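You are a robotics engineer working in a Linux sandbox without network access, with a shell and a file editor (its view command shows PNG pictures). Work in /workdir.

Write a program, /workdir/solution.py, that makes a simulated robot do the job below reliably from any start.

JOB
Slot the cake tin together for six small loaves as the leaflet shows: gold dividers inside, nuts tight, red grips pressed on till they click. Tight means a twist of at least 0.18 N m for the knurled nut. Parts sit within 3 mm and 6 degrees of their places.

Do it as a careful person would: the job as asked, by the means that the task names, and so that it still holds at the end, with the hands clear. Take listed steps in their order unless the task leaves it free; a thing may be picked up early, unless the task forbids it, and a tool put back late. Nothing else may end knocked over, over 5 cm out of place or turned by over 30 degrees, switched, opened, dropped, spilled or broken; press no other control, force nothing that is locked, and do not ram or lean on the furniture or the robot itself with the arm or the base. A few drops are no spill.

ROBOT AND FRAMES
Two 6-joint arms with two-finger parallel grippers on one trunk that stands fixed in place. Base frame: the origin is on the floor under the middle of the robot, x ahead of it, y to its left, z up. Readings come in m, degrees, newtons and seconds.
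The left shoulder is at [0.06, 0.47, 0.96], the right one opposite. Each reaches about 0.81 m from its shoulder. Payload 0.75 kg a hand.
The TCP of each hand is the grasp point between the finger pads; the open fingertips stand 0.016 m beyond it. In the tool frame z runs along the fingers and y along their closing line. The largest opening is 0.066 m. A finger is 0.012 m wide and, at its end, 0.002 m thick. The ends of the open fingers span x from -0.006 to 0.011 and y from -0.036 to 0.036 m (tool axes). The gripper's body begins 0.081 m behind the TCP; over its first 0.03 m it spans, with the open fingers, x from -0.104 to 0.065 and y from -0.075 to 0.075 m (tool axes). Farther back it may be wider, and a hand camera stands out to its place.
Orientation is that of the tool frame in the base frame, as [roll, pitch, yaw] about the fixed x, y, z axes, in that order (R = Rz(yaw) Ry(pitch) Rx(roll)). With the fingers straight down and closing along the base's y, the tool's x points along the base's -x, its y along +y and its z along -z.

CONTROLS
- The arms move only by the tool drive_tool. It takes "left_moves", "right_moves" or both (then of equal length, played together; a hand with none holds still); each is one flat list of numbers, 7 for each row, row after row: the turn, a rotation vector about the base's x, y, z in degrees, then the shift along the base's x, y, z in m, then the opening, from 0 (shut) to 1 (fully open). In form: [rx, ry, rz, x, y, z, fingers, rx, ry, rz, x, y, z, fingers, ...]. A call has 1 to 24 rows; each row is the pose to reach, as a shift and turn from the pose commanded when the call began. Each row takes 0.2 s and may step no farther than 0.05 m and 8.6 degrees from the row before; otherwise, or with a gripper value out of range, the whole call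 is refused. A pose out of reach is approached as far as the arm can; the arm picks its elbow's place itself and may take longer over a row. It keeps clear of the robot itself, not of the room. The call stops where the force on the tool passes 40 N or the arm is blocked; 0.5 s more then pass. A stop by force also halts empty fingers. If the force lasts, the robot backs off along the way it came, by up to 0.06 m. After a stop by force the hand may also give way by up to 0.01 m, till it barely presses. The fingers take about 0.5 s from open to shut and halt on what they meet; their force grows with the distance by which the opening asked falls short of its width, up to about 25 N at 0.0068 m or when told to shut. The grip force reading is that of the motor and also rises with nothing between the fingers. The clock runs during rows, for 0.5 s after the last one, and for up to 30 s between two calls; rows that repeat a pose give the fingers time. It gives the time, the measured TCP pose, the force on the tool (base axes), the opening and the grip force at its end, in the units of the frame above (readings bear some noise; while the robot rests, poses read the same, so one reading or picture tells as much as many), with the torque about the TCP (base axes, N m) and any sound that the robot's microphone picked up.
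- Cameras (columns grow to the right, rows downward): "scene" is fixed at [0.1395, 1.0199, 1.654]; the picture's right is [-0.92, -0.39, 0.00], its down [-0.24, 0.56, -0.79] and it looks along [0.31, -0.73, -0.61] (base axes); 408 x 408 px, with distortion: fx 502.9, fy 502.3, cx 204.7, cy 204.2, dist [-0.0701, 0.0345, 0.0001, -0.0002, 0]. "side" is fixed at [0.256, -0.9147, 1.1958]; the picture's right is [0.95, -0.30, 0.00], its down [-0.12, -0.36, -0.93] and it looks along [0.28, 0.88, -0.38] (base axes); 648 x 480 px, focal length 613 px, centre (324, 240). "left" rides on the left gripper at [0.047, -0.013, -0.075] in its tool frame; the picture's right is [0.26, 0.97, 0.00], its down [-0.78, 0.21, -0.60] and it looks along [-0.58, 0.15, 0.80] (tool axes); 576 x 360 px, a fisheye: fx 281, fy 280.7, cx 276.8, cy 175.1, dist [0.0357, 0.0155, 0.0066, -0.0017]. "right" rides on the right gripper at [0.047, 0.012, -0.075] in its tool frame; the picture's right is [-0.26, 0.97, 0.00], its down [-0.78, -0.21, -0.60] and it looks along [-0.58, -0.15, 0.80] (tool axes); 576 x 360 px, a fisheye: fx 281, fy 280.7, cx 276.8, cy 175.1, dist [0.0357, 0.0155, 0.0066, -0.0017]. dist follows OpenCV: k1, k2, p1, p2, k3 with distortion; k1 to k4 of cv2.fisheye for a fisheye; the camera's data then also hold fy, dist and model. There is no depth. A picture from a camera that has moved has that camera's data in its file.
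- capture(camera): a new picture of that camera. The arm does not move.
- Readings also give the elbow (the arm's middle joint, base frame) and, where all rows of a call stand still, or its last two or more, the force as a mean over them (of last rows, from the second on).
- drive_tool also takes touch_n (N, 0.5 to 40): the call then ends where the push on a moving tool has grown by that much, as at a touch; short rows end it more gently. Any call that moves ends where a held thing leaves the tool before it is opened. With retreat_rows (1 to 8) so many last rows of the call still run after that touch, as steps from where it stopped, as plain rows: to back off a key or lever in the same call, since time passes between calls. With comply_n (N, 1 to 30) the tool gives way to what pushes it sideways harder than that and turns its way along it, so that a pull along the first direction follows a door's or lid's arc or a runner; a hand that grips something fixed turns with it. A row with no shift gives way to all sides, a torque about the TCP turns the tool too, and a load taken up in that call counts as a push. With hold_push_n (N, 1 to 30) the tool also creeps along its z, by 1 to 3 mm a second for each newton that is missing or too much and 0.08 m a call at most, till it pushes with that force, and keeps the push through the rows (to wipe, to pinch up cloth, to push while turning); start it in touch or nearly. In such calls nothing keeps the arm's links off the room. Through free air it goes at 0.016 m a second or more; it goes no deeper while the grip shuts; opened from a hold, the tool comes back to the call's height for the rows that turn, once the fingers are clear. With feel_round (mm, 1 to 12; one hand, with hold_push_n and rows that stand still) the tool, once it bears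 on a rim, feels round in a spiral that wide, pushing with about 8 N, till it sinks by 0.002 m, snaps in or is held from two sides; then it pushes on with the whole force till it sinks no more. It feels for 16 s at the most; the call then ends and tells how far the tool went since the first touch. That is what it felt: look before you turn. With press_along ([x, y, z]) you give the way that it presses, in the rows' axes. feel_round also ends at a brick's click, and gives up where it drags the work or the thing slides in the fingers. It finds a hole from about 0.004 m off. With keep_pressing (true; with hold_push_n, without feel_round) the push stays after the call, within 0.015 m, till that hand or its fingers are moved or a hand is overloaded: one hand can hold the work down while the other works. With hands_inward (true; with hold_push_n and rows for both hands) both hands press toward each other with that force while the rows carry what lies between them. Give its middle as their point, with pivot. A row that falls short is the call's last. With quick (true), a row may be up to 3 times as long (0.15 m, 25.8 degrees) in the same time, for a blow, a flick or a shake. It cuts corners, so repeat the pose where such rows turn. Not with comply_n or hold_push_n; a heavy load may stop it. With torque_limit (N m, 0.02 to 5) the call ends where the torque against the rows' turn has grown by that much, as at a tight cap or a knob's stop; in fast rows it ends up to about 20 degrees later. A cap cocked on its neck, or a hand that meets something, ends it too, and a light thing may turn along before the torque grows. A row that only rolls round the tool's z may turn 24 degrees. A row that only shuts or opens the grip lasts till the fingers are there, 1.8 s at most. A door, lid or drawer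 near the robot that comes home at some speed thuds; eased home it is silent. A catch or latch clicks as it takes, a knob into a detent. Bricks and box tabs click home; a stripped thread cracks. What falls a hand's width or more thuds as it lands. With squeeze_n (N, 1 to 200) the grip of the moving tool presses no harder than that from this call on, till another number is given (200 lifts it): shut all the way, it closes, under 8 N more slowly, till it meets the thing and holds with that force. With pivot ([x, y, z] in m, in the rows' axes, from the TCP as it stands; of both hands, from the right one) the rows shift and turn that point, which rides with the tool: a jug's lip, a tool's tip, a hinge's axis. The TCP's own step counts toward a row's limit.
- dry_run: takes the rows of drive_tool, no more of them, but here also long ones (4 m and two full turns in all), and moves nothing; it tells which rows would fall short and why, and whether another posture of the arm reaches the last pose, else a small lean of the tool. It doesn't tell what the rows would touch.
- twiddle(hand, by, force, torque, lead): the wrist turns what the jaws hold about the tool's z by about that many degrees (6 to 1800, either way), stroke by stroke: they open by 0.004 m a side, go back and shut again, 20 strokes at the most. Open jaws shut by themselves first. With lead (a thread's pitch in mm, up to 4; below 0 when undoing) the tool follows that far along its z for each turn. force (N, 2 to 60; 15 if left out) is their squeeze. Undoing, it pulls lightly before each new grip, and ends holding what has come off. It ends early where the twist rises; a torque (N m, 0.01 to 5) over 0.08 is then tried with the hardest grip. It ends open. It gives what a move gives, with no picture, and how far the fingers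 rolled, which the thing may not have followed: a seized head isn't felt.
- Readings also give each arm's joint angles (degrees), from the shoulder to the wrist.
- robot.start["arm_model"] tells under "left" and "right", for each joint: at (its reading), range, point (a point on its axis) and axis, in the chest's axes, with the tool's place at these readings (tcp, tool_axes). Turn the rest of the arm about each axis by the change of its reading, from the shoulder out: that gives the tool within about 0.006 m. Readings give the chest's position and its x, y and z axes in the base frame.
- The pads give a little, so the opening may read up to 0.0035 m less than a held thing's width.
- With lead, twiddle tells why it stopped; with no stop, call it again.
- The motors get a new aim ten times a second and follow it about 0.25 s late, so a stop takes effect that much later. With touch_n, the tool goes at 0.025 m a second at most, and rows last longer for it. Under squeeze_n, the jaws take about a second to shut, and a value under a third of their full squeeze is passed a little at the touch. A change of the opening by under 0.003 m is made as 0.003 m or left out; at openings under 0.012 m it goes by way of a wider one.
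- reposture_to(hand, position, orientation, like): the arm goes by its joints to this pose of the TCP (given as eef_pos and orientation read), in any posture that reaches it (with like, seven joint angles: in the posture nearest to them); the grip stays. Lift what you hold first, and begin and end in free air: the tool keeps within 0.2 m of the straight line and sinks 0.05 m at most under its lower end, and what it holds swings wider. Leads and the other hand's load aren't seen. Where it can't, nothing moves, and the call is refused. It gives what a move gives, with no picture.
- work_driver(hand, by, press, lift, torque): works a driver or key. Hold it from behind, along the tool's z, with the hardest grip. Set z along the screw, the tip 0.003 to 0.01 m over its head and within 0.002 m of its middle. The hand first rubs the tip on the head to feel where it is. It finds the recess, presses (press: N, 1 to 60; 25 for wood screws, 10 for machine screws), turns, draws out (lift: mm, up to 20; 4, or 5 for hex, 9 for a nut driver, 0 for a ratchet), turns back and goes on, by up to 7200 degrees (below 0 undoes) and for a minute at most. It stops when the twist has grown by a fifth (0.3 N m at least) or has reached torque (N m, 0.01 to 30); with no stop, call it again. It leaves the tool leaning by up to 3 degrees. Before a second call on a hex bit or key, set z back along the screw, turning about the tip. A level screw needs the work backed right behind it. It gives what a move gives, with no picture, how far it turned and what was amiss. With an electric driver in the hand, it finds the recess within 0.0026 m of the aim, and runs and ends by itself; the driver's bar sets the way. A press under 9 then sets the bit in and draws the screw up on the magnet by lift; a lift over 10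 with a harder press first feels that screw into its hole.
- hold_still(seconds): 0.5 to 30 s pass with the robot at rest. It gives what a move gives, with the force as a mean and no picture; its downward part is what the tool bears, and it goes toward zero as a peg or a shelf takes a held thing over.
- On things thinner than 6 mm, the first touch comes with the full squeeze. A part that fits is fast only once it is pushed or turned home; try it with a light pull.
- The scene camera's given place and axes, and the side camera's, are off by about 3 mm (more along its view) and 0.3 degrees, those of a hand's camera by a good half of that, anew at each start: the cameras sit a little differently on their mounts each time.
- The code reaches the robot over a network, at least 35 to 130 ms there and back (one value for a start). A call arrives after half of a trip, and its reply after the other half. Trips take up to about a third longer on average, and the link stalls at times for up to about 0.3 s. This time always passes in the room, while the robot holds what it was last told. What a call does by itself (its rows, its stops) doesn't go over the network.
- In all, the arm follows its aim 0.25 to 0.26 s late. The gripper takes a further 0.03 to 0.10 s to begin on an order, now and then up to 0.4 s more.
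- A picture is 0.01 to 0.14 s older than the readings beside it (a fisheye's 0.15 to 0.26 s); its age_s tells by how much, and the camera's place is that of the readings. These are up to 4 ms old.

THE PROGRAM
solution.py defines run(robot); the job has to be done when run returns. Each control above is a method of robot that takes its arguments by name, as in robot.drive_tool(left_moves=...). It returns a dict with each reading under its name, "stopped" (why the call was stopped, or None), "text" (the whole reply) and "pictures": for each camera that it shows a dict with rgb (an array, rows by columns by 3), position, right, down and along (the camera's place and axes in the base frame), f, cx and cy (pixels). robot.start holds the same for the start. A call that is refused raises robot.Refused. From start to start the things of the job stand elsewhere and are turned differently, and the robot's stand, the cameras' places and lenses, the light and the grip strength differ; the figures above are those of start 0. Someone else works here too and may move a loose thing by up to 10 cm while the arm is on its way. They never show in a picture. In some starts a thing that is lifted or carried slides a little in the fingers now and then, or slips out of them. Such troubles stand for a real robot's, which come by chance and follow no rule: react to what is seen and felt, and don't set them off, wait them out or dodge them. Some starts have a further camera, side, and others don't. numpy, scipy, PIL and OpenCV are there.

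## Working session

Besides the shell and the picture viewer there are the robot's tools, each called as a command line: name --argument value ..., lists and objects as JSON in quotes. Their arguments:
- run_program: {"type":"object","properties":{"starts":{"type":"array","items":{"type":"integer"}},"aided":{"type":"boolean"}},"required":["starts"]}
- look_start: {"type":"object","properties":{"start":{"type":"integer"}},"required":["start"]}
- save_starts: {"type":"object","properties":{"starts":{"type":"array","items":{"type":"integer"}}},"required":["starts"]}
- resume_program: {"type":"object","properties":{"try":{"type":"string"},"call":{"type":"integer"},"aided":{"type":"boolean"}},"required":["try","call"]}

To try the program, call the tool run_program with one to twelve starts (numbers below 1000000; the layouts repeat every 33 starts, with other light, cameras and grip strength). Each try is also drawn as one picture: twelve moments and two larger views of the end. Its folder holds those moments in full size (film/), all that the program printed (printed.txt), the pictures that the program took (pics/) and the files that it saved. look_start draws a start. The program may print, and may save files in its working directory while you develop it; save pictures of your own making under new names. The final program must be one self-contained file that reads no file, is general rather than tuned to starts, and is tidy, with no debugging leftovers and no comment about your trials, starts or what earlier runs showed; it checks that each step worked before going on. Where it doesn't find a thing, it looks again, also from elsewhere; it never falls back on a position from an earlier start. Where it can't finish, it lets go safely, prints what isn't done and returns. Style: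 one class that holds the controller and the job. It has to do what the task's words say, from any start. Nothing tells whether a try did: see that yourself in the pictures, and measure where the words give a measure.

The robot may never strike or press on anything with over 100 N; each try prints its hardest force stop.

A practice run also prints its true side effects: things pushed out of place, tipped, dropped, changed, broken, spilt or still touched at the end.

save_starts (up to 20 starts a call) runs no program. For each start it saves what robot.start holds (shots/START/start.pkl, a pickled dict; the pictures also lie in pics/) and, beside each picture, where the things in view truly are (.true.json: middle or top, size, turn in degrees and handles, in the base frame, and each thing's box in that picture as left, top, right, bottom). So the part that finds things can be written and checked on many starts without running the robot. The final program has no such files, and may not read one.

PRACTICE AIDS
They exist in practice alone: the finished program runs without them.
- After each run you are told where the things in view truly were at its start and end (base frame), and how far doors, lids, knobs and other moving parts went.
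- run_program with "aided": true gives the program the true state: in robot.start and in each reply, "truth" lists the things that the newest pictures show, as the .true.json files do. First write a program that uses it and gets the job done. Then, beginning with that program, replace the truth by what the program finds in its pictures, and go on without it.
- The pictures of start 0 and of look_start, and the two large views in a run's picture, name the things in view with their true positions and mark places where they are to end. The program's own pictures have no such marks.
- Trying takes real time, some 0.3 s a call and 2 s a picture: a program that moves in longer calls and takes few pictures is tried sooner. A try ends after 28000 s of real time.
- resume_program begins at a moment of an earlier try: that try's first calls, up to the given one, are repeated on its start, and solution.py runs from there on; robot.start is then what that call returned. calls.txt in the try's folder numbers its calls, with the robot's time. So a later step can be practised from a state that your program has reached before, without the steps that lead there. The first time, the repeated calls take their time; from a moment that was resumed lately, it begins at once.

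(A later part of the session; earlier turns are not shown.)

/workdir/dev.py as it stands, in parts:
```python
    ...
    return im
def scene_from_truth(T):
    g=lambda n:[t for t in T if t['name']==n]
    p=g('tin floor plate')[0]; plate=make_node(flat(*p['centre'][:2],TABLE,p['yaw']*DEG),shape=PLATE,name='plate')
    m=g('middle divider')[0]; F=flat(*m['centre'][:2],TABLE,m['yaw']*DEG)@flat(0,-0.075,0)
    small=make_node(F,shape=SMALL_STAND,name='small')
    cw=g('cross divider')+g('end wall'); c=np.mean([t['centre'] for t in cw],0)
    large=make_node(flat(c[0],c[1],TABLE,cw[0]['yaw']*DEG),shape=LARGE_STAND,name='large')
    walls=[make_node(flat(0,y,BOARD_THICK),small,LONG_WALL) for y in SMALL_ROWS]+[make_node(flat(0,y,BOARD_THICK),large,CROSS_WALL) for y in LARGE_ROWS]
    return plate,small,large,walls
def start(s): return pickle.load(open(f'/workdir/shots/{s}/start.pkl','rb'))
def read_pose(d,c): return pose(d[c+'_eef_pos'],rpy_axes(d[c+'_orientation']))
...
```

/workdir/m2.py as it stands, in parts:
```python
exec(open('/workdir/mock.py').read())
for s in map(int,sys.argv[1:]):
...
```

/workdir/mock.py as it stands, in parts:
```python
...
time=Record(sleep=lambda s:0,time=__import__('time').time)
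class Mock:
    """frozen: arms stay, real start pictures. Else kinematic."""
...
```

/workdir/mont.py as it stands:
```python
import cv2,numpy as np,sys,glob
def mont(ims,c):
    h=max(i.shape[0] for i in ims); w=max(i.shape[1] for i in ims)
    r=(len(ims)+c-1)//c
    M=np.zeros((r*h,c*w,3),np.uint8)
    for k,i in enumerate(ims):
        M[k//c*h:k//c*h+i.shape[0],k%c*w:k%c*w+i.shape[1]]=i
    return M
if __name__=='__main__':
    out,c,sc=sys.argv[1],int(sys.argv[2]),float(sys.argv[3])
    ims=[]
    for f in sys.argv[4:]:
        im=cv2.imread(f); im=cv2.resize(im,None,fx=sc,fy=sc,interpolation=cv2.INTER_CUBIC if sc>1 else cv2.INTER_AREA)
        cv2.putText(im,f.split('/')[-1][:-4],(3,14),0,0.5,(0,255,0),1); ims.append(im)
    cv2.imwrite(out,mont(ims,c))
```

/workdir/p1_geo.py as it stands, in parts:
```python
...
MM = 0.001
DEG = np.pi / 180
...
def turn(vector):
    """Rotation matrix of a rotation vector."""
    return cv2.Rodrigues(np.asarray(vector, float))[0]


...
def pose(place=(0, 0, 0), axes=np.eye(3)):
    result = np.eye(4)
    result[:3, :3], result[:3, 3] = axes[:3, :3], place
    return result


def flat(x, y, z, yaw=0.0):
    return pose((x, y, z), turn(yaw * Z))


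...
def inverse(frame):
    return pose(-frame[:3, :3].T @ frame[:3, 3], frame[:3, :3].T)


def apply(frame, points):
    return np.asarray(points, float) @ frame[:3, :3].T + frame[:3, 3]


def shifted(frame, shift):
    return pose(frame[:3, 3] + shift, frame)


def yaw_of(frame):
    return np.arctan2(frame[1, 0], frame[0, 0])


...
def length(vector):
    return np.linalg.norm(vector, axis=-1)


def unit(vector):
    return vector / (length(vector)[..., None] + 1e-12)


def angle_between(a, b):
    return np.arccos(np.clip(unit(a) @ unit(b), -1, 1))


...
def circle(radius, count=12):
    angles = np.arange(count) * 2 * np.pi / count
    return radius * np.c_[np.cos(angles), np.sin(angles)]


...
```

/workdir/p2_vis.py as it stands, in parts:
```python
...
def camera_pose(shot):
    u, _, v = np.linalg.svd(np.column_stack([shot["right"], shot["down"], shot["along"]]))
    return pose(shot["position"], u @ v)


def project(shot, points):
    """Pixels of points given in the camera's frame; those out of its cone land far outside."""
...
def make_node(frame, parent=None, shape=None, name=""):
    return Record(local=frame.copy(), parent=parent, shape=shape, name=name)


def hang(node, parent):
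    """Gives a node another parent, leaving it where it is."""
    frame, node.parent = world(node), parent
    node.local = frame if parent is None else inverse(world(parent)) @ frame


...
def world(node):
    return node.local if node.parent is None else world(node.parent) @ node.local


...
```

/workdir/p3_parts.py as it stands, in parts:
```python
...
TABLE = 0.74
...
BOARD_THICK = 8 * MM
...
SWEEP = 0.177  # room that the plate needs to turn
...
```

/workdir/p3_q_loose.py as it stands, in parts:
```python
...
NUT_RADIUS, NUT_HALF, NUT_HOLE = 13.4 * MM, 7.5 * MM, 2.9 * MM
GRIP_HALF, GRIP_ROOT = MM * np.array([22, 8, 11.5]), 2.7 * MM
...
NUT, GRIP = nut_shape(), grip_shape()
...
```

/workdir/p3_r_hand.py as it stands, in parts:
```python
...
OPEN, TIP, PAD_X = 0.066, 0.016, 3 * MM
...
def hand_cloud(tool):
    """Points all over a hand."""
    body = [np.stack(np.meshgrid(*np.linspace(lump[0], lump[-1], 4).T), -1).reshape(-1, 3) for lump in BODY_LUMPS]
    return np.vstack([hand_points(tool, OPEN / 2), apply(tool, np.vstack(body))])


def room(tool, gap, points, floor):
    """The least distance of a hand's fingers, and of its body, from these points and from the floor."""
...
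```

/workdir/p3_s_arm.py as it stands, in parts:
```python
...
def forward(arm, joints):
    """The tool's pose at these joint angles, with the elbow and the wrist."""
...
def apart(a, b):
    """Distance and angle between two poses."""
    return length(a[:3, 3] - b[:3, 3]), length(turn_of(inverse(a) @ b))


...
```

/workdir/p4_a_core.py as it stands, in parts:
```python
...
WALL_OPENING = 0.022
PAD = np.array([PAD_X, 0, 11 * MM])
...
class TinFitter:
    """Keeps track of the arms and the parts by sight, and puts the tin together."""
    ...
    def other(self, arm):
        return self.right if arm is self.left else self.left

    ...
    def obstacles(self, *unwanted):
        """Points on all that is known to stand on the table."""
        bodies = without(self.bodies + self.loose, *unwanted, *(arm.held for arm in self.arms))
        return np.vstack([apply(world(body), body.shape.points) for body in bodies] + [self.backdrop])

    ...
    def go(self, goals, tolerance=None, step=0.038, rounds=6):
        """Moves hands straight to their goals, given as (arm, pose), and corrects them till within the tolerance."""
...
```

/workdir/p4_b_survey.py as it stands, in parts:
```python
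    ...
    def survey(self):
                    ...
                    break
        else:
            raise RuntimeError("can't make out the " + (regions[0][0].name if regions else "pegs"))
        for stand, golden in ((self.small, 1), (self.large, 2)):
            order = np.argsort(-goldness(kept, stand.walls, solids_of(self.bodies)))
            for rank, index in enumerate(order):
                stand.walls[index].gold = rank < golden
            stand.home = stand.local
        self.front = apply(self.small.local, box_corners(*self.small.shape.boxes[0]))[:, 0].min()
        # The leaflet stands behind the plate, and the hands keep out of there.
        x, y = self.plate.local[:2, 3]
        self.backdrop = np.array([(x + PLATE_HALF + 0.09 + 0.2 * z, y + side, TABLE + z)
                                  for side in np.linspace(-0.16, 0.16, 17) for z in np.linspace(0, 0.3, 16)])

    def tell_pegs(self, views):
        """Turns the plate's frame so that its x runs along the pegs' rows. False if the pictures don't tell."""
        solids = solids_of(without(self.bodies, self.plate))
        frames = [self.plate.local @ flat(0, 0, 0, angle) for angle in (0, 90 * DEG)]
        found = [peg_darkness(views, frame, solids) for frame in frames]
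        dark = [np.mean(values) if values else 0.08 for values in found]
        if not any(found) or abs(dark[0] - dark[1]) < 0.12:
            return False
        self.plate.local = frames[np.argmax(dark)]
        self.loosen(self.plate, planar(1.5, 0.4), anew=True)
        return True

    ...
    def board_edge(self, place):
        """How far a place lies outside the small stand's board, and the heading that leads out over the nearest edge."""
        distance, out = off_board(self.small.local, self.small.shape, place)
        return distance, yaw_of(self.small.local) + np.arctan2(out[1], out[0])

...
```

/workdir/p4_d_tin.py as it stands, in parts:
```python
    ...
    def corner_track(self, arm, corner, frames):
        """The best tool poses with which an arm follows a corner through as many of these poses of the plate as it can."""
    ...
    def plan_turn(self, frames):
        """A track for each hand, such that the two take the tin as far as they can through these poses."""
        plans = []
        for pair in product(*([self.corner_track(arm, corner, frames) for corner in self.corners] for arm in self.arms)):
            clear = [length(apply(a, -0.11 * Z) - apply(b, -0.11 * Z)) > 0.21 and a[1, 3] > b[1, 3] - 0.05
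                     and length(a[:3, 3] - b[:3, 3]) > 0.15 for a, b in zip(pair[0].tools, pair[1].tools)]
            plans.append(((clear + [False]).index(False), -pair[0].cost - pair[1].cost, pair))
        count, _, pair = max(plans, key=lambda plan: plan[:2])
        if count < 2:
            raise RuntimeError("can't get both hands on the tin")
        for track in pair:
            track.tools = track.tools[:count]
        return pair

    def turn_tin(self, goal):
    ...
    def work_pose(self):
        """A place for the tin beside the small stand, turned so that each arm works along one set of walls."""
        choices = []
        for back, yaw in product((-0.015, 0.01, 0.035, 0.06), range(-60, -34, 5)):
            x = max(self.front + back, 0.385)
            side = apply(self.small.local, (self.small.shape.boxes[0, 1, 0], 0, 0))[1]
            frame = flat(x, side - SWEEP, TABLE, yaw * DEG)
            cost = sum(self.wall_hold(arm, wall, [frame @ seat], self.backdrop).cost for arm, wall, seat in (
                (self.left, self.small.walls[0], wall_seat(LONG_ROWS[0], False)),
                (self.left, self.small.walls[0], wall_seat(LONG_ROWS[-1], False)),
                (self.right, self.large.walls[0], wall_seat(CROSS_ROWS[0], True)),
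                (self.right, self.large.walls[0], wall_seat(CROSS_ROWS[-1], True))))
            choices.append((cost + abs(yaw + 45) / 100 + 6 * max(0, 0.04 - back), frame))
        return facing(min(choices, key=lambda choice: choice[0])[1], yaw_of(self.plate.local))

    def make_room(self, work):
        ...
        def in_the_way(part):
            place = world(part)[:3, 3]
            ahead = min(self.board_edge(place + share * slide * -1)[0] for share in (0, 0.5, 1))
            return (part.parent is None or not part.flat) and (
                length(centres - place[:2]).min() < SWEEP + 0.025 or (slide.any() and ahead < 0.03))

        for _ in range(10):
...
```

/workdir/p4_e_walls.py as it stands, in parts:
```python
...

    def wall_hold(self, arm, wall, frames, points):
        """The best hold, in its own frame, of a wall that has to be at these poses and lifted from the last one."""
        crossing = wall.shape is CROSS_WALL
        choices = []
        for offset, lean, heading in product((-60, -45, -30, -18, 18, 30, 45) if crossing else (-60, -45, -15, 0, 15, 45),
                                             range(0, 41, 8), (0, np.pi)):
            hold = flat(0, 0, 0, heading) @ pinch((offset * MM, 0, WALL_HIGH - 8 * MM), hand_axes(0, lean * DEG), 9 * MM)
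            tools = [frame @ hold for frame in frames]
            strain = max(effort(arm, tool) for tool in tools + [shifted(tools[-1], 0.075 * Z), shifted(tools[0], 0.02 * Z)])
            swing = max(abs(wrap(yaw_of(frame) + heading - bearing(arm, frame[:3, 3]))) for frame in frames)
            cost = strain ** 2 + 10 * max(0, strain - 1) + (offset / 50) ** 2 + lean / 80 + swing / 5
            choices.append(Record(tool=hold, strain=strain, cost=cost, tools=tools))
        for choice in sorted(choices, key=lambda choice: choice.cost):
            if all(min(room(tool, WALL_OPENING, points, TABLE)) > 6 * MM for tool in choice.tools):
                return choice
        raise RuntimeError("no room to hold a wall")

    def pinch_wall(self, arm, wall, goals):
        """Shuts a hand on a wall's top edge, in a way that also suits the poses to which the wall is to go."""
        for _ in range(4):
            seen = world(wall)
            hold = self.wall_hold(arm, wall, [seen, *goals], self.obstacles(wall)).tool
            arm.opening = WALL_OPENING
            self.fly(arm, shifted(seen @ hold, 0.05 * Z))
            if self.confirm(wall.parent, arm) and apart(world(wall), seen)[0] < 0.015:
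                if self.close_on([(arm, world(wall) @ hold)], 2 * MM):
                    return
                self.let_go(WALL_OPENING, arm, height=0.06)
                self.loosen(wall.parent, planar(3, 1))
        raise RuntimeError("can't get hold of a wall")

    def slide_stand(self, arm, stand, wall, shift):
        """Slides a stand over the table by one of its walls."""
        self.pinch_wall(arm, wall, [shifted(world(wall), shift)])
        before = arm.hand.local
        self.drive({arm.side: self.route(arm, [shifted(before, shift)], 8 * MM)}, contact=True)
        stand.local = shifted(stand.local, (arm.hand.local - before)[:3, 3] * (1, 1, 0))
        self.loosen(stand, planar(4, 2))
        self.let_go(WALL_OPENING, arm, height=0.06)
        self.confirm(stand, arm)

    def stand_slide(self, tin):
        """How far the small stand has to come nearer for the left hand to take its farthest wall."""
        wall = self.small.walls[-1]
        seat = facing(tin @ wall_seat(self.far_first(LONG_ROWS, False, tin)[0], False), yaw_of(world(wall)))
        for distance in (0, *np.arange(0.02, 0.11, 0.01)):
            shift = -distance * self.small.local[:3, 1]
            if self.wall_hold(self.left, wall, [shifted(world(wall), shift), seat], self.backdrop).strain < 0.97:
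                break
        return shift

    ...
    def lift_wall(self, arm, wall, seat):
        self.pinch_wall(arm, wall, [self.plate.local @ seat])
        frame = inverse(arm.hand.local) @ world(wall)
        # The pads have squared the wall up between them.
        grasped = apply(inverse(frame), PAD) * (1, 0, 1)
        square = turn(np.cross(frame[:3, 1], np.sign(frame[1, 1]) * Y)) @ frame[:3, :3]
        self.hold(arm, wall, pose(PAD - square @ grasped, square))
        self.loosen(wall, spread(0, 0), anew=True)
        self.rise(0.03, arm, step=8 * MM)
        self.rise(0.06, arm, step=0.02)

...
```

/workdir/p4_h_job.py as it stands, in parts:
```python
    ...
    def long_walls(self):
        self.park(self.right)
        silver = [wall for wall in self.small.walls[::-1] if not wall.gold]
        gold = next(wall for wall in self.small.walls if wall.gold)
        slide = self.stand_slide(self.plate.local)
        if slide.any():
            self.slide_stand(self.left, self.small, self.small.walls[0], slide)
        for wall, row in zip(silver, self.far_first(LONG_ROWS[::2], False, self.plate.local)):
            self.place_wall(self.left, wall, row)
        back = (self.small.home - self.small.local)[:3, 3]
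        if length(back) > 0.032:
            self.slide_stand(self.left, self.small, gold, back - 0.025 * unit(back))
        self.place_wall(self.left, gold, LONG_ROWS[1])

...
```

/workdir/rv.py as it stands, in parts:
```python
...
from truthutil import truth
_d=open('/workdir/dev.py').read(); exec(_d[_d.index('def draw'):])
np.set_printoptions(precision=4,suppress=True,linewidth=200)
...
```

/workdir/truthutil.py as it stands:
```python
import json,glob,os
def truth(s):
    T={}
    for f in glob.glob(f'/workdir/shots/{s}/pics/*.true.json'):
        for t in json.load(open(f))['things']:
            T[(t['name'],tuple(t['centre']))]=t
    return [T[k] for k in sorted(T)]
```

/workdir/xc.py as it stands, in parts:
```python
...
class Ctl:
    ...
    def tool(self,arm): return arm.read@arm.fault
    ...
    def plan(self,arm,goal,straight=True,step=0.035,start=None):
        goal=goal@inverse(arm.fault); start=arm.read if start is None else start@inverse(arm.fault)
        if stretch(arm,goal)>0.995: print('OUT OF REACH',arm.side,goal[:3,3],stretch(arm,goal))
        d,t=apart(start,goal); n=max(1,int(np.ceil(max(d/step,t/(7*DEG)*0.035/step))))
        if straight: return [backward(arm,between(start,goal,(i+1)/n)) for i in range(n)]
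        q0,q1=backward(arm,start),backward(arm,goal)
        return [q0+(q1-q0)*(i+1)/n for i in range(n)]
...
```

```bash
cd /workdir && cat > sim.py <<'E'
exec(open('/workdir/mock.py').read())
_d=open('/workdir/dev.py').read(); exec(_d[_d.index('def scene_from_truth'):_d.index('def start')])
find_mount=lambda shot,gap,given:given
class Sim(TinFitter):
    """belief = truth, no pictures; checks plans and clearances"""
    def setup(self,s):
        self.s=s; self.T=truth(s); self.notes=[]; self.robot.watch=self.watch; self.worst={}; self.stage=''
    def say(self,t): self.notes.append(t)
    def survey(self):
        plate,small,large,walls=scene_from_truth(self.T)
        self.plate.local,self.small.local,self.large.local=plate.local,small.local,large.local
        self.bodies=[self.small,*self.small.walls,self.large,*self.large.walls,self.plate]
        for w,g in zip(self.small.walls+self.large.walls,(0,1,0,1,0,1,0)): w.gold=bool(g)
        self.small.home,self.large.home=small.local,large.local
        src=open('/workdir/p4_b_survey.py').read(); src=src[src.index('        self.front ='):src.index('    def tell_pegs')]
        import textwrap; exec(textwrap.dedent(src),globals(),dict(self=self)) if 0 else exec('def f(self):\n'+src+'\nf(self)',dict(globals(),self=self))
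        for t in self.T:
            if 'nut' in t['name'] or 'grip' in t['name']:
                nut='nut' in t['name']; c=np.array(t['centre']); tilt=t['tilt']*DEG; out,h=self.board_edge(c)
                if nut: A=turn(h*Z)@turn(tilt*Y)
                else: A=turn(t['yaw']*DEG*Z)@turn(tilt*X)
                p=make_node(pose(c,A),None,NUT if nut else GRIP,'nut' if nut else 'grip'); p.flat=t['tilt']%90<3 or t['tilt']%90>87; p.range=0.2
                if out<0: hang(p,self.small)
                self.loose.append(p)
    def look(self,*a): return None
    def views(self,*a,**k): return []
    def confirm(self,*a): return True
    def see_held(self,*a): return True
    def search_loose(self,wanted,most=None): return wanted()
    def look_again(self,part):
        if part.parent is self.small and getattr(part,'dropped',0):
            F=world(part); tilt=angle_between(F[:3,2],Z)/DEG
            if part.name=='nut': F=flat(*F[:2,3],TABLE+BOARD_THICK+NUT_HALF)
            else:
                q=0 if tilt<33 else 2 if tilt>147 else np.sign(F[2,1])
                F=flat(*F[:2,3],TABLE+BOARD_THICK+GRIP_HALF[2-int(q%2)],yaw_of(F))@pose(axes=turn(q*np.pi/2*X))
                self.say('roll%.0f'%tilt)
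            part.local=inverse(self.small.local)@F; part.flat=True; part.dropped=0
        return part
    def set_down(self,arm,*a): arm.held.dropped=1; self.say('move_'+arm.held.name); return TinFitter.set_down(self,arm,*a)
    def close_on(self,goals,width,squeeze=200):
        TinFitter.close_on(self,goals,width,squeeze)
        for a,g in goals:
            d=apart(a.hand.local,g)
            if d[0]>2*MM: self.say('MISS%.0f'%(d[0]/MM))
        return True
    def wall_hold(self,arm,wall,frames,points):
        h=TinFitter.wall_hold(self,arm,wall,frames,points); self.last=h; return h
    def lift_wall(self,arm,wall,seat):
        TinFitter.lift_wall(self,arm,wall,seat); h=self.last
        self.say('%s(%.0f,%.0f,%.1f)'%(arm.side[0],apply(h.tool,PAD)[0]/MM,angle_between(h.tool[:3,2],-Z)/DEG,h.strain))
    def slide_stand(self,arm,stand,wall,shift): self.say('slide_%s%.0f'%(stand.name[0],length(shift)/MM)); TinFitter.slide_stand(self,arm,stand,wall,shift)
    def plan_turn(self,frames):
        p=TinFitter.plan_turn(self,frames); self.say('turn%d/%d'%(len(p[0].tools),len(frames))+''.join('n' for t in p if t.corner.nut)); return p
    def watch(self,h,tool,q,gap):
        arm=self.left if h=='left' else self.right; o=self.other(arm); ot=forward(o,self.robot.q[o.side])[0]
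        def low(k,v):
            if v<self.worst.get(k,(1,))[0]: self.worst[k]=(v,self.stage+':%d'%len(self.notes))
        low('hands',min(room(tool,gap,hand_cloud(ot),0)))
        low('body',room(tool,gap,self.obstacles(),TABLE)[1])
        if arm.held is not None and arm.held.name=='wall':
            P=apply(tool@inverse(arm.hand.local)@world(arm.held),arm.held.shape.points); low('wall-hand',min(room(ot,OPEN,P,0)))
def trial(s,steps):
    r=Mock(s,False); j=Sim(r); j.setup(s); t=time.time()
    try:
        for j.stage in steps: getattr(j,j.stage)()
    except RuntimeError as e: j.say('FAIL %s: %s'%(j.stage,e))
    print(s,'cpu%.0f t%.0f n%d'%(time.time()-t,r.clock,r.n),' '.join(j.notes),{k:'%.0f@%s'%(v[0]/MM,v[1]) for k,v in j.worst.items() if v[0]<0.012},flush=True)
    return j
if __name__=='__main__':
    for s in map(int,sys.argv[2:]): trial(s,sys.argv[1].split(','))
E
python sim.py prepare,long_walls,cross_walls 0 13
```

```text
0 cpu3 t67 n42 move_nut move_nut move_grip roll91 slide_l38 FAIL prepare: no room to hold a wall {}
13 cpu2 t22 n14 move_grip roll90 slide_l40 FAIL prepare: no room to hold a wall {}
```

```bash
cd /workdir && python - <<'E'
s=open('p4_e_walls.py').read()
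s=s.replace('''    def wall_hold(self, arm, wall, frames, points):
        """The best hold, in its own frame, of a wall that has to be at these poses and lifted from the last one."""
''','''    def wall_hold(self, arm, wall, frames, surroundings=()):
        """The best hold, in its own frame, of a wall that is to be at these poses, with these points around it."""
''')
s=s.replace('''            if all(min(room(tool, WALL_OPENING, points, TABLE)) > 6 * MM for tool in choice.tools):''','''            if all(min(room(tool, WALL_OPENING, points, TABLE)) > 6 * MM for tool, points in zip(choice.tools, surroundings)):''')
s=s.replace('''    def pinch_wall(self, arm, wall, goals):
        """Shuts a hand on a wall's top edge, in a way that also suits the poses to which the wall is to go."""''','''    def pinch_wall(self, arm, wall, goal, around_goal):
        """Shuts a hand on a wall's top edge, in a way that also suits the pose to which the wall is to go."""''')
s=s.replace("self.wall_hold(arm, wall, [seen, *goals], self.obstacles(wall)).tool","self.wall_hold(arm, wall, [seen, goal], [self.obstacles(wall), around_goal]).tool")
s=s.replace("self.pinch_wall(arm, wall, [shifted(world(wall), shift)])","self.pinch_wall(arm, wall, shifted(world(wall), shift), self.backdrop)")
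s=s.replace("self.pinch_wall(arm, wall, [self.plate.local @ seat])","self.pinch_wall(arm, wall, self.plate.local @ seat, self.obstacles(wall))")
s=s.replace("seat], self.backdrop).strain","seat]).strain")
open('p4_e_walls.py','w').write(s)
s=open('p4_d_tin.py').read()
s=s.replace("[frame @ seat], self.backdrop).cost","[frame @ seat]).cost")
s=s.replace('''            place = world(part)[:3, 3]
            ahead = min(self.board_edge(place + share * slide * -1)[0] for share in (0, 0.5, 1))
            return (part.parent is None or not part.flat) and (
                length(centres - place[:2]).min() < SWEEP + 0.025 or (slide.any() and ahead < 0.03))
''','''            points = apply(world(part), part.shape.points[::4])
            ahead = min(self.board_edge(point - share * slide)[0] for point in points for share in (0, 0.5, 1))
            return (part.parent is None or not part.flat) and (
                length(centres - points[:, None, :2]).min() < SWEEP + 0.01 or (slide.any() and ahead < 8 * MM))
''')
open('p4_d_tin.py','w').write(s)
s=open('sim.py').read()
s=s.replace("def wall_hold(self,arm,wall,frames,points):\n        h=TinFitter.wall_hold(self,arm,wall,frames,points)","def wall_hold(self,*a):\n        h=TinFitter.wall_hold(self,*a)")
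open('sim.py','w').write(s)
E
python sim.py prepare,long_walls,cross_walls 0 13 1 2
```

```text
0 cpu5 t316 n216 move_nut move_grip roll91 slide_l38 turn21/21 slide_s50 l(-14,24,0.9) l(-14,32,0.5) slide_s25 l(-14,24,0.5) r(-18,0,0.0) r(-18,0,0.1) r(-18,0,0.0) r(-18,0,0.0) {'hands': '-17@prepare:5'}
13 cpu5 t292 n201 move_grip roll90 slide_l40 turn23/23 slide_s100 l(-14,40,1.0) l(-14,40,0.8) slide_s75 l(-59,40,1.2) r(-18,0,0.1) r(-18,0,0.0) r(-18,0,0.0) r(-18,0,0.0) {'body': '5@long_walls:6', 'hands': '9@prepare:4'}
1 cpu4 t270 n188 slide_l35 turn18/18 slide_s50 l(1,24,0.8) l(1,32,0.3) slide_s25 l(1,16,0.5) r(-18,0,0.2) r(-18,8,0.1) r(-18,0,0.2) r(-18,0,0.3) {'body': '8@long_walls:5'}
2 cpu4 t268 n188 slide_l29 turn23/23 slide_s40 l(-14,24,0.9) l(1,32,0.3) slide_s15 l(1,16,0.4) r(-18,0,0.2) r(-18,8,0.1) r(-18,0,0.2) r(-18,0,0.3) {'body': '8@long_walls:5', 'hands': '10@prepare:2'}
```

```bash
cd /workdir && python - <<'E'
s=open('p4_d_tin.py').read()
a=s.index('        plans = []\n'); b=s.index('        for track in pair:\n            track.tools')
s=s[:a]+'''        plans = []
        for pair in product(*([self.corner_track(arm, corner, frames) for corner in self.corners] for arm in self.arms)):
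            count = 0
            for left, right in zip(pair[0].tools, pair[1].tools):
                if left[1, 3] < right[1, 3] - 0.03 or min(room(left, OPEN, hand_cloud(right), 0)) < 0.03:
                    break
                count += 1
            plans.append((count, -pair[0].cost - pair[1].cost, pair))
        count, _, pair = max(plans, key=lambda plan: plan[:2])
        if count < 2:
            raise RuntimeError("can't get both hands on the tin")
'''+s[b:]
open('p4_d_tin.py','w').write(s)
s=open('p4_h_job.py').read()
s=s.replace('''        if length(back) > 0.032:
            self.slide_stand(self.left, self.small, gold, back - 0.025 * unit(back))''','''        if length(back) > 0.042:
            self.slide_stand(self.left, self.small, gold, back - 0.034 * unit(back))''')
open('p4_h_job.py','w').write(s)
E
(python sim.py prepare,long_walls,cross_walls $(seq 0 16) > o1.txt &  python sim.py prepare,long_walls,cross_walls $(seq 17 32) > o2.txt; wait); cat o1.txt o2.txt | sed 's/ r(-18,0,0.[0-9])//g; s/cpu[0-9]* //'
```

```text
0 t317 n216 move_nut move_grip roll91 slide_l38 turn21/21 slide_s50 l(-14,24,0.9) l(-14,32,0.5) slide_s16 l(1,32,0.4) {}
1 t269 n188 slide_l35 turn18/18 slide_s50 l(1,24,0.8) l(1,32,0.3) slide_s16 l(1,16,0.4) r(-18,8,0.1) {'body': '1@prepare:2'}
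2 t261 n180 slide_l29 turn23/23 slide_s40 l(-14,24,0.9) l(1,32,0.2) l(-14,16,0.2) r(-18,8,0.2) {'body': '-2@prepare:2', 'hands': '4@prepare:2'}
3 t245 n170 slide_l36 turn14/14 l(-14,16,0.8) l(1,32,0.2) l(1,16,0.3) r(-18,8,0.1) {'body': '8@long_walls:4', 'hands': '9@prepare:2'}
4 t241 n170 slide_l31 turn10/11 l(0,8,0.2) l(1,16,0.1) l(0,8,0.2) r(-18,8,0.1) r(-17,16,0.4) r(-18,8,0.2) r(-18,8,0.4) {'body': '-3@long_walls:3'}
5 t282 n193 move_nut slide_l40 turn24/24 slide_s40 l(-14,24,0.9) l(1,32,0.2) l(-14,16,0.2) r(-18,8,0.2) {'body': '5@prepare:3'}
6 t279 n193 move_nut slide_l40 turn24/24 slide_s40 l(-14,16,0.8) l(1,16,0.2) l(0,8,0.2) r(-18,8,0.3) r(-17,16,0.4) r(-18,8,0.3) r(-17,16,0.2) {'body': '2@prepare:3'}
7 t249 n171 slide_l32 turn13/14 l(-14,24,0.9) l(-14,40,0.4) l(1,32,0.4) {'body': '5@long_walls:4'}
8 t84 n58 move_nut move_nut slide_l31 turn17/25 turn4/6 FAIL prepare: can't get both hands on the tin {'body': '-2@prepare:4', 'hands': '-9@prepare:5'}
9 t274 n184 move_nut slide_l29 turn12/12 l(-14,32,0.8) l(-14,32,0.4) l(1,32,0.3) {'hands': '-5@prepare:0'}
10 t301 n206 move_nut move_grip roll12 slide_l38 turn19/19 slide_s40 l(-14,16,0.8) l(1,16,0.2) l(0,8,0.2) r(-18,8,0.2) r(-17,16,0.4) r(-18,8,0.3) r(-17,16,0.2) {'hands': '6@prepare:5', 'body': '10@prepare:1'}
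11 t264 n183 move_nut slide_l24 turn20/20 l(0,8,0.7) l(1,16,0.1) l(0,8,0.2) r(-18,8,0.2) r(-17,16,0.3) r(-18,8,0.2) r(-18,8,0.4) {'hands': '-18@prepare:3'}
12 t249 n170 slide_l37 turn20/20 l(1,32,0.9) l(-14,32,0.5) l(1,32,0.3) {'body': '8@long_walls:3'}
13 t294 n201 move_grip roll90 slide_l40 turn23/23 slide_s100 l(-14,40,1.0) l(-14,40,0.8) slide_s66 l(-44,40,1.1) {'body': '5@long_walls:6'}
14 t244 n170 slide_l24 turn11/11 l(1,16,0.2) l(1,32,0.2) l(1,24,0.1) r(-18,8,0.1) {'body': '8@long_walls:4'}
15 t270 n188 slide_l40 turn22/22 slide_s50 l(1,24,0.8) l(1,32,0.4) slide_s16 l(1,24,0.3) r(-18,8,0.1) {'body': '8@long_walls:5', 'hands': '10@prepare:2'}
16 t298 n206 move_nut move_grip roll90 slide_l37 turn21/21 slide_s40 l(-14,16,0.8) l(1,16,0.2) l(0,8,0.2) r(-18,8,0.3) r(-17,16,0.4) r(-18,8,0.3) r(-17,16,0.2) {'body': '-0@prepare:5', 'hands': '9@prepare:5'}
17 t265 n183 move_nut slide_l24 turn14/14 l(-14,16,0.8) l(1,32,0.2) l(1,16,0.3) r(-18,8,0.1) {'body': '8@long_walls:5', 'hands': '6@prepare:3'}
18 t248 n170 slide_l40 turn11/11 l(-14,24,0.3) l(-14,32,0.5) l(1,32,0.3) {}
19 t53 n36 move_nut turn12/22 turn5/7 FAIL prepare: can't get both hands on the tin {'body': '-3@prepare:2', 'hands': '1@prepare:3'}
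20 t284 n193 move_nut slide_l40 turn22/22 slide_s40 l(-14,24,0.9) l(1,32,0.3) l(1,24,0.2) r(-18,8,0.1) {'hands': '10@prepare:3', 'body': '2@prepare:3'}
21 t256 n179 slide_l31 turn21/21 slide_s40 l(-14,16,0.8) l(1,16,0.2) l(0,8,0.2) r(-18,8,0.3) r(-17,16,0.4) r(-18,8,0.3) r(-17,16,0.2) {'hands': '11@prepare:2'}
22 t296 n202 move_nut slide_l21 turn24/24 slide_s60 l(-14,32,0.9) l(-14,40,0.6) slide_s26 l(-14,40,0.6) {'body': '5@long_walls:6'}
23 t307 n207 move_nut move_nut slide_l37 turn19/19 slide_s20 l(1,24,0.8) l(-14,32,0.4) l(1,32,0.3) {'hands': '8@prepare:4', 'body': '6@prepare:4'}
24 t273 n192 move_nut slide_l10 turn20/20 slide_s40 l(0,8,0.8) l(0,8,0.1) l(-0,0,0.1) r(-17,24,0.2) r(-17,24,0.5) r(-17,24,0.2) r(-17,24,0.5) {'hands': '1@prepare:3'}
25 t288 n205 move_nut move_grip roll92 slide_l18 turn20/20 slide_s40 l(-14,16,0.8) l(1,16,0.2) l(0,8,0.2) r(-18,8,0.3) r(-17,16,0.4) r(-18,8,0.3) r(-17,16,0.2) {'hands': '-1@prepare:5'}
26 t242 n170 slide_l40 turn16/16 l(0,8,0.7) l(1,16,0.2) l(0,8,0.2) r(-18,8,0.2) r(-17,16,0.3) r(-18,8,0.2) r(-18,8,0.4) {'hands': '-3@prepare:2'}
27 t312 n215 move_nut move_grip roll10 slide_l29 turn25/25 slide_s50 l(-14,24,0.9) l(-14,32,0.5) slide_s16 l(1,32,0.4) {}
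28 t13 n10 slide_l6 FAIL prepare: can't get both hands on the tin {}
29 t283 n193 move_nut slide_l40 turn23/23 slide_s40 l(-14,24,0.9) l(1,32,0.2) l(-14,16,0.2) r(-18,8,0.2) {'body': '-3@prepare:3', 'hands': '3@prepare:3'}
30 t248 n170 slide_l29 turn12/12 l(1,32,0.3) l(-14,40,0.4) l(-14,32,0.3) {'body': '5@long_walls:4'}
31 t260 n181 slide_l38 turn9/11 turn4/4 l(-14,24,0.3) l(-14,32,0.4) l(1,32,0.3) {'hands': '12@prepare:3', 'body': '3@prepare:3'}
32 t272 n184 move_nut slide_l25 turn17/17 l(-14,16,0.8) l(1,32,0.2) l(1,16,0.3) r(-18,8,0.1) {'body': '8@long_walls:5'}
```

```bash
cd /workdir && python - <<'E'
s=open('sim.py').read()
s=s.replace("self.worst[k]=(v,self.stage+':%d'%len(self.notes))","self.worst[k]=(v,'/'.join([f.name for f in traceback.extract_stack() if f.name not in ('<module>','trial','watch','low','drive_tool','send','drive')][-3:])+' '+h[0]+str(tool[:3,3].round(2))+str(ot[:3,3].round(2) if k!='body' else ''))")
s=s.replace("low('body',room(tool,gap,self.obstacles(),TABLE)[1])","P=self.obstacles(); n=len(self.backdrop); low('body',room(tool,gap,P[:-n],TABLE)[1]); low('easel',room(tool,gap,P[-n:],0)[1])")
s=s.replace("if v[0]<0.012}","if v[0]<0.004}")
open('sim.py','w').write(s)
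E
(python sim.py prepare,long_walls 2 4 8 9 11 > o1.txt &  python sim.py prepare,long_walls 19 25 26 28 29 > o2.txt; wait); cat o1.txt o2.txt | sed 's/ [lr]([^)]*)//g; s/cpu[0-9]* //'; python - <<'E'
from truthutil import truth
for s in (8,19,28): print([(t['name'][:9],t['centre'][:2],t['yaw']) for t in truth(s) if 'plate' in t['name'] or 'stand' in t['name']])
E
```

```text
2 t143 n95 slide_l29 turn23/23 slide_s40 {'body': '-2@prepare/turn_tin l[0.56 0.09 0.82]', 'hands': '4@prepare/turn_tin l[0.5  0.1  0.82][ 0.45 -0.1   0.82]'}
4 t125 n85 slide_l31 turn10/11 {'easel': '-3@place_wall/lower_wall/fly l[0.56 0.27 0.94][ 0.35 -0.03  0.91]'}
8 t84 n58 move_nut move_nut slide_l31 turn17/25 turn4/6 FAIL prepare: can't get both hands on the tin {'body': '-2@prepare/turn_tin r[ 0.59 -0.11  0.82]', 'hands': '-9@prepare/turn_tin r[ 0.55 -0.07  0.9 ][0.46 0.1  0.88]'}
9 t155 n99 move_nut slide_l29 turn12/12 {'hands': '-5@move_part/take/fly l[0.4  0.09 0.89][ 0.35 -0.05  0.97]'}
11 t147 n98 move_nut slide_l24 turn20/20 {'hands': '-18@prepare/turn_tin l[0.43 0.15 0.83][ 0.41 -0.04  0.82]'}
19 t53 n36 move_nut turn12/22 turn5/7 FAIL prepare: can't get both hands on the tin {'body': '-3@prepare/turn_tin r[ 0.57 -0.1   0.82]', 'hands': '1@prepare/turn_tin l[0.45 0.08 0.9 ][ 0.54 -0.09  0.88]'}
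25 t171 n120 move_nut move_grip roll92 slide_l18 turn20/20 slide_s40 {'hands': '-1@prepare/turn_tin l[0.47 0.15 0.83][ 0.42 -0.05  0.82]'}
26 t125 n85 slide_l40 turn16/16 {'hands': '-3@prepare/turn_tin l[0.4  0.15 0.83][ 0.4  -0.07  0.82]'}
28 t13 n10 slide_l6 FAIL prepare: can't get both hands on the tin {}
29 t163 n108 move_nut slide_l40 turn23/23 slide_s40 {'body': '-3@prepare/turn_tin l[0.55 0.11 0.82]', 'hands': '3@prepare/turn_tin l[0.51 0.11 0.82][ 0.46 -0.09  0.82]'}
[('tin floor', [0.596, -0.021], -94.0)]
[('small wal', [0.595, 0.28], -90.0), ('tin floor', [0.577, -0.008], -95.0)]
[('large wal', [0.595, -0.322], -83.0), ('small wal', [0.595, 0.28], -90.0), ('tin floor', [0.611, -0.026], -86.0)]
```

```bash
cd /workdir && python - <<'E'
from truthutil import truth
import collections
print(collections.Counter(t['name'] for s in range(33) for t in truth(s)))
E
cat > t.py <<'E'
from dev import *
ims=[]
for s in (4,13,28,24,7,11):
    d=start(s); sh=d['pictures']['scene']; T=truth(s); p=[t for t in T if 'plate' in t['name']][0]['centre']
    im=cv2.resize(sh['rgb'][...,::-1].copy(),None,fx=1.3,fy=1.3)
    P=np.array([(p[0]+0.21+0.2*z,p[1]+y,TABLE+z) for y in np.linspace(-.16,.16,5) for z in np.linspace(0,.3,7)])
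    for q in project(sh,apply(inverse(camera_pose(sh)),P)): cv2.circle(im,tuple((q*1.3).astype(int).tolist()),2,(255,0,255),-1)
    cv2.putText(im,str(s),(5,20),0,0.7,(0,255,0),2); ims.append(im)
cv2.imwrite('v/a.png',mont(ims,3))
E
python t.py
```

```text
Counter({'knurled nut': 132, 'cross divider': 66, 'end wall': 66, 'side wall': 66, 'tin grip': 66, 'middle divider': 33, 'tin floor plate': 33, 'small wall stand': 32, 'large wall stand': 19, 'checked tea towel': 1})
```

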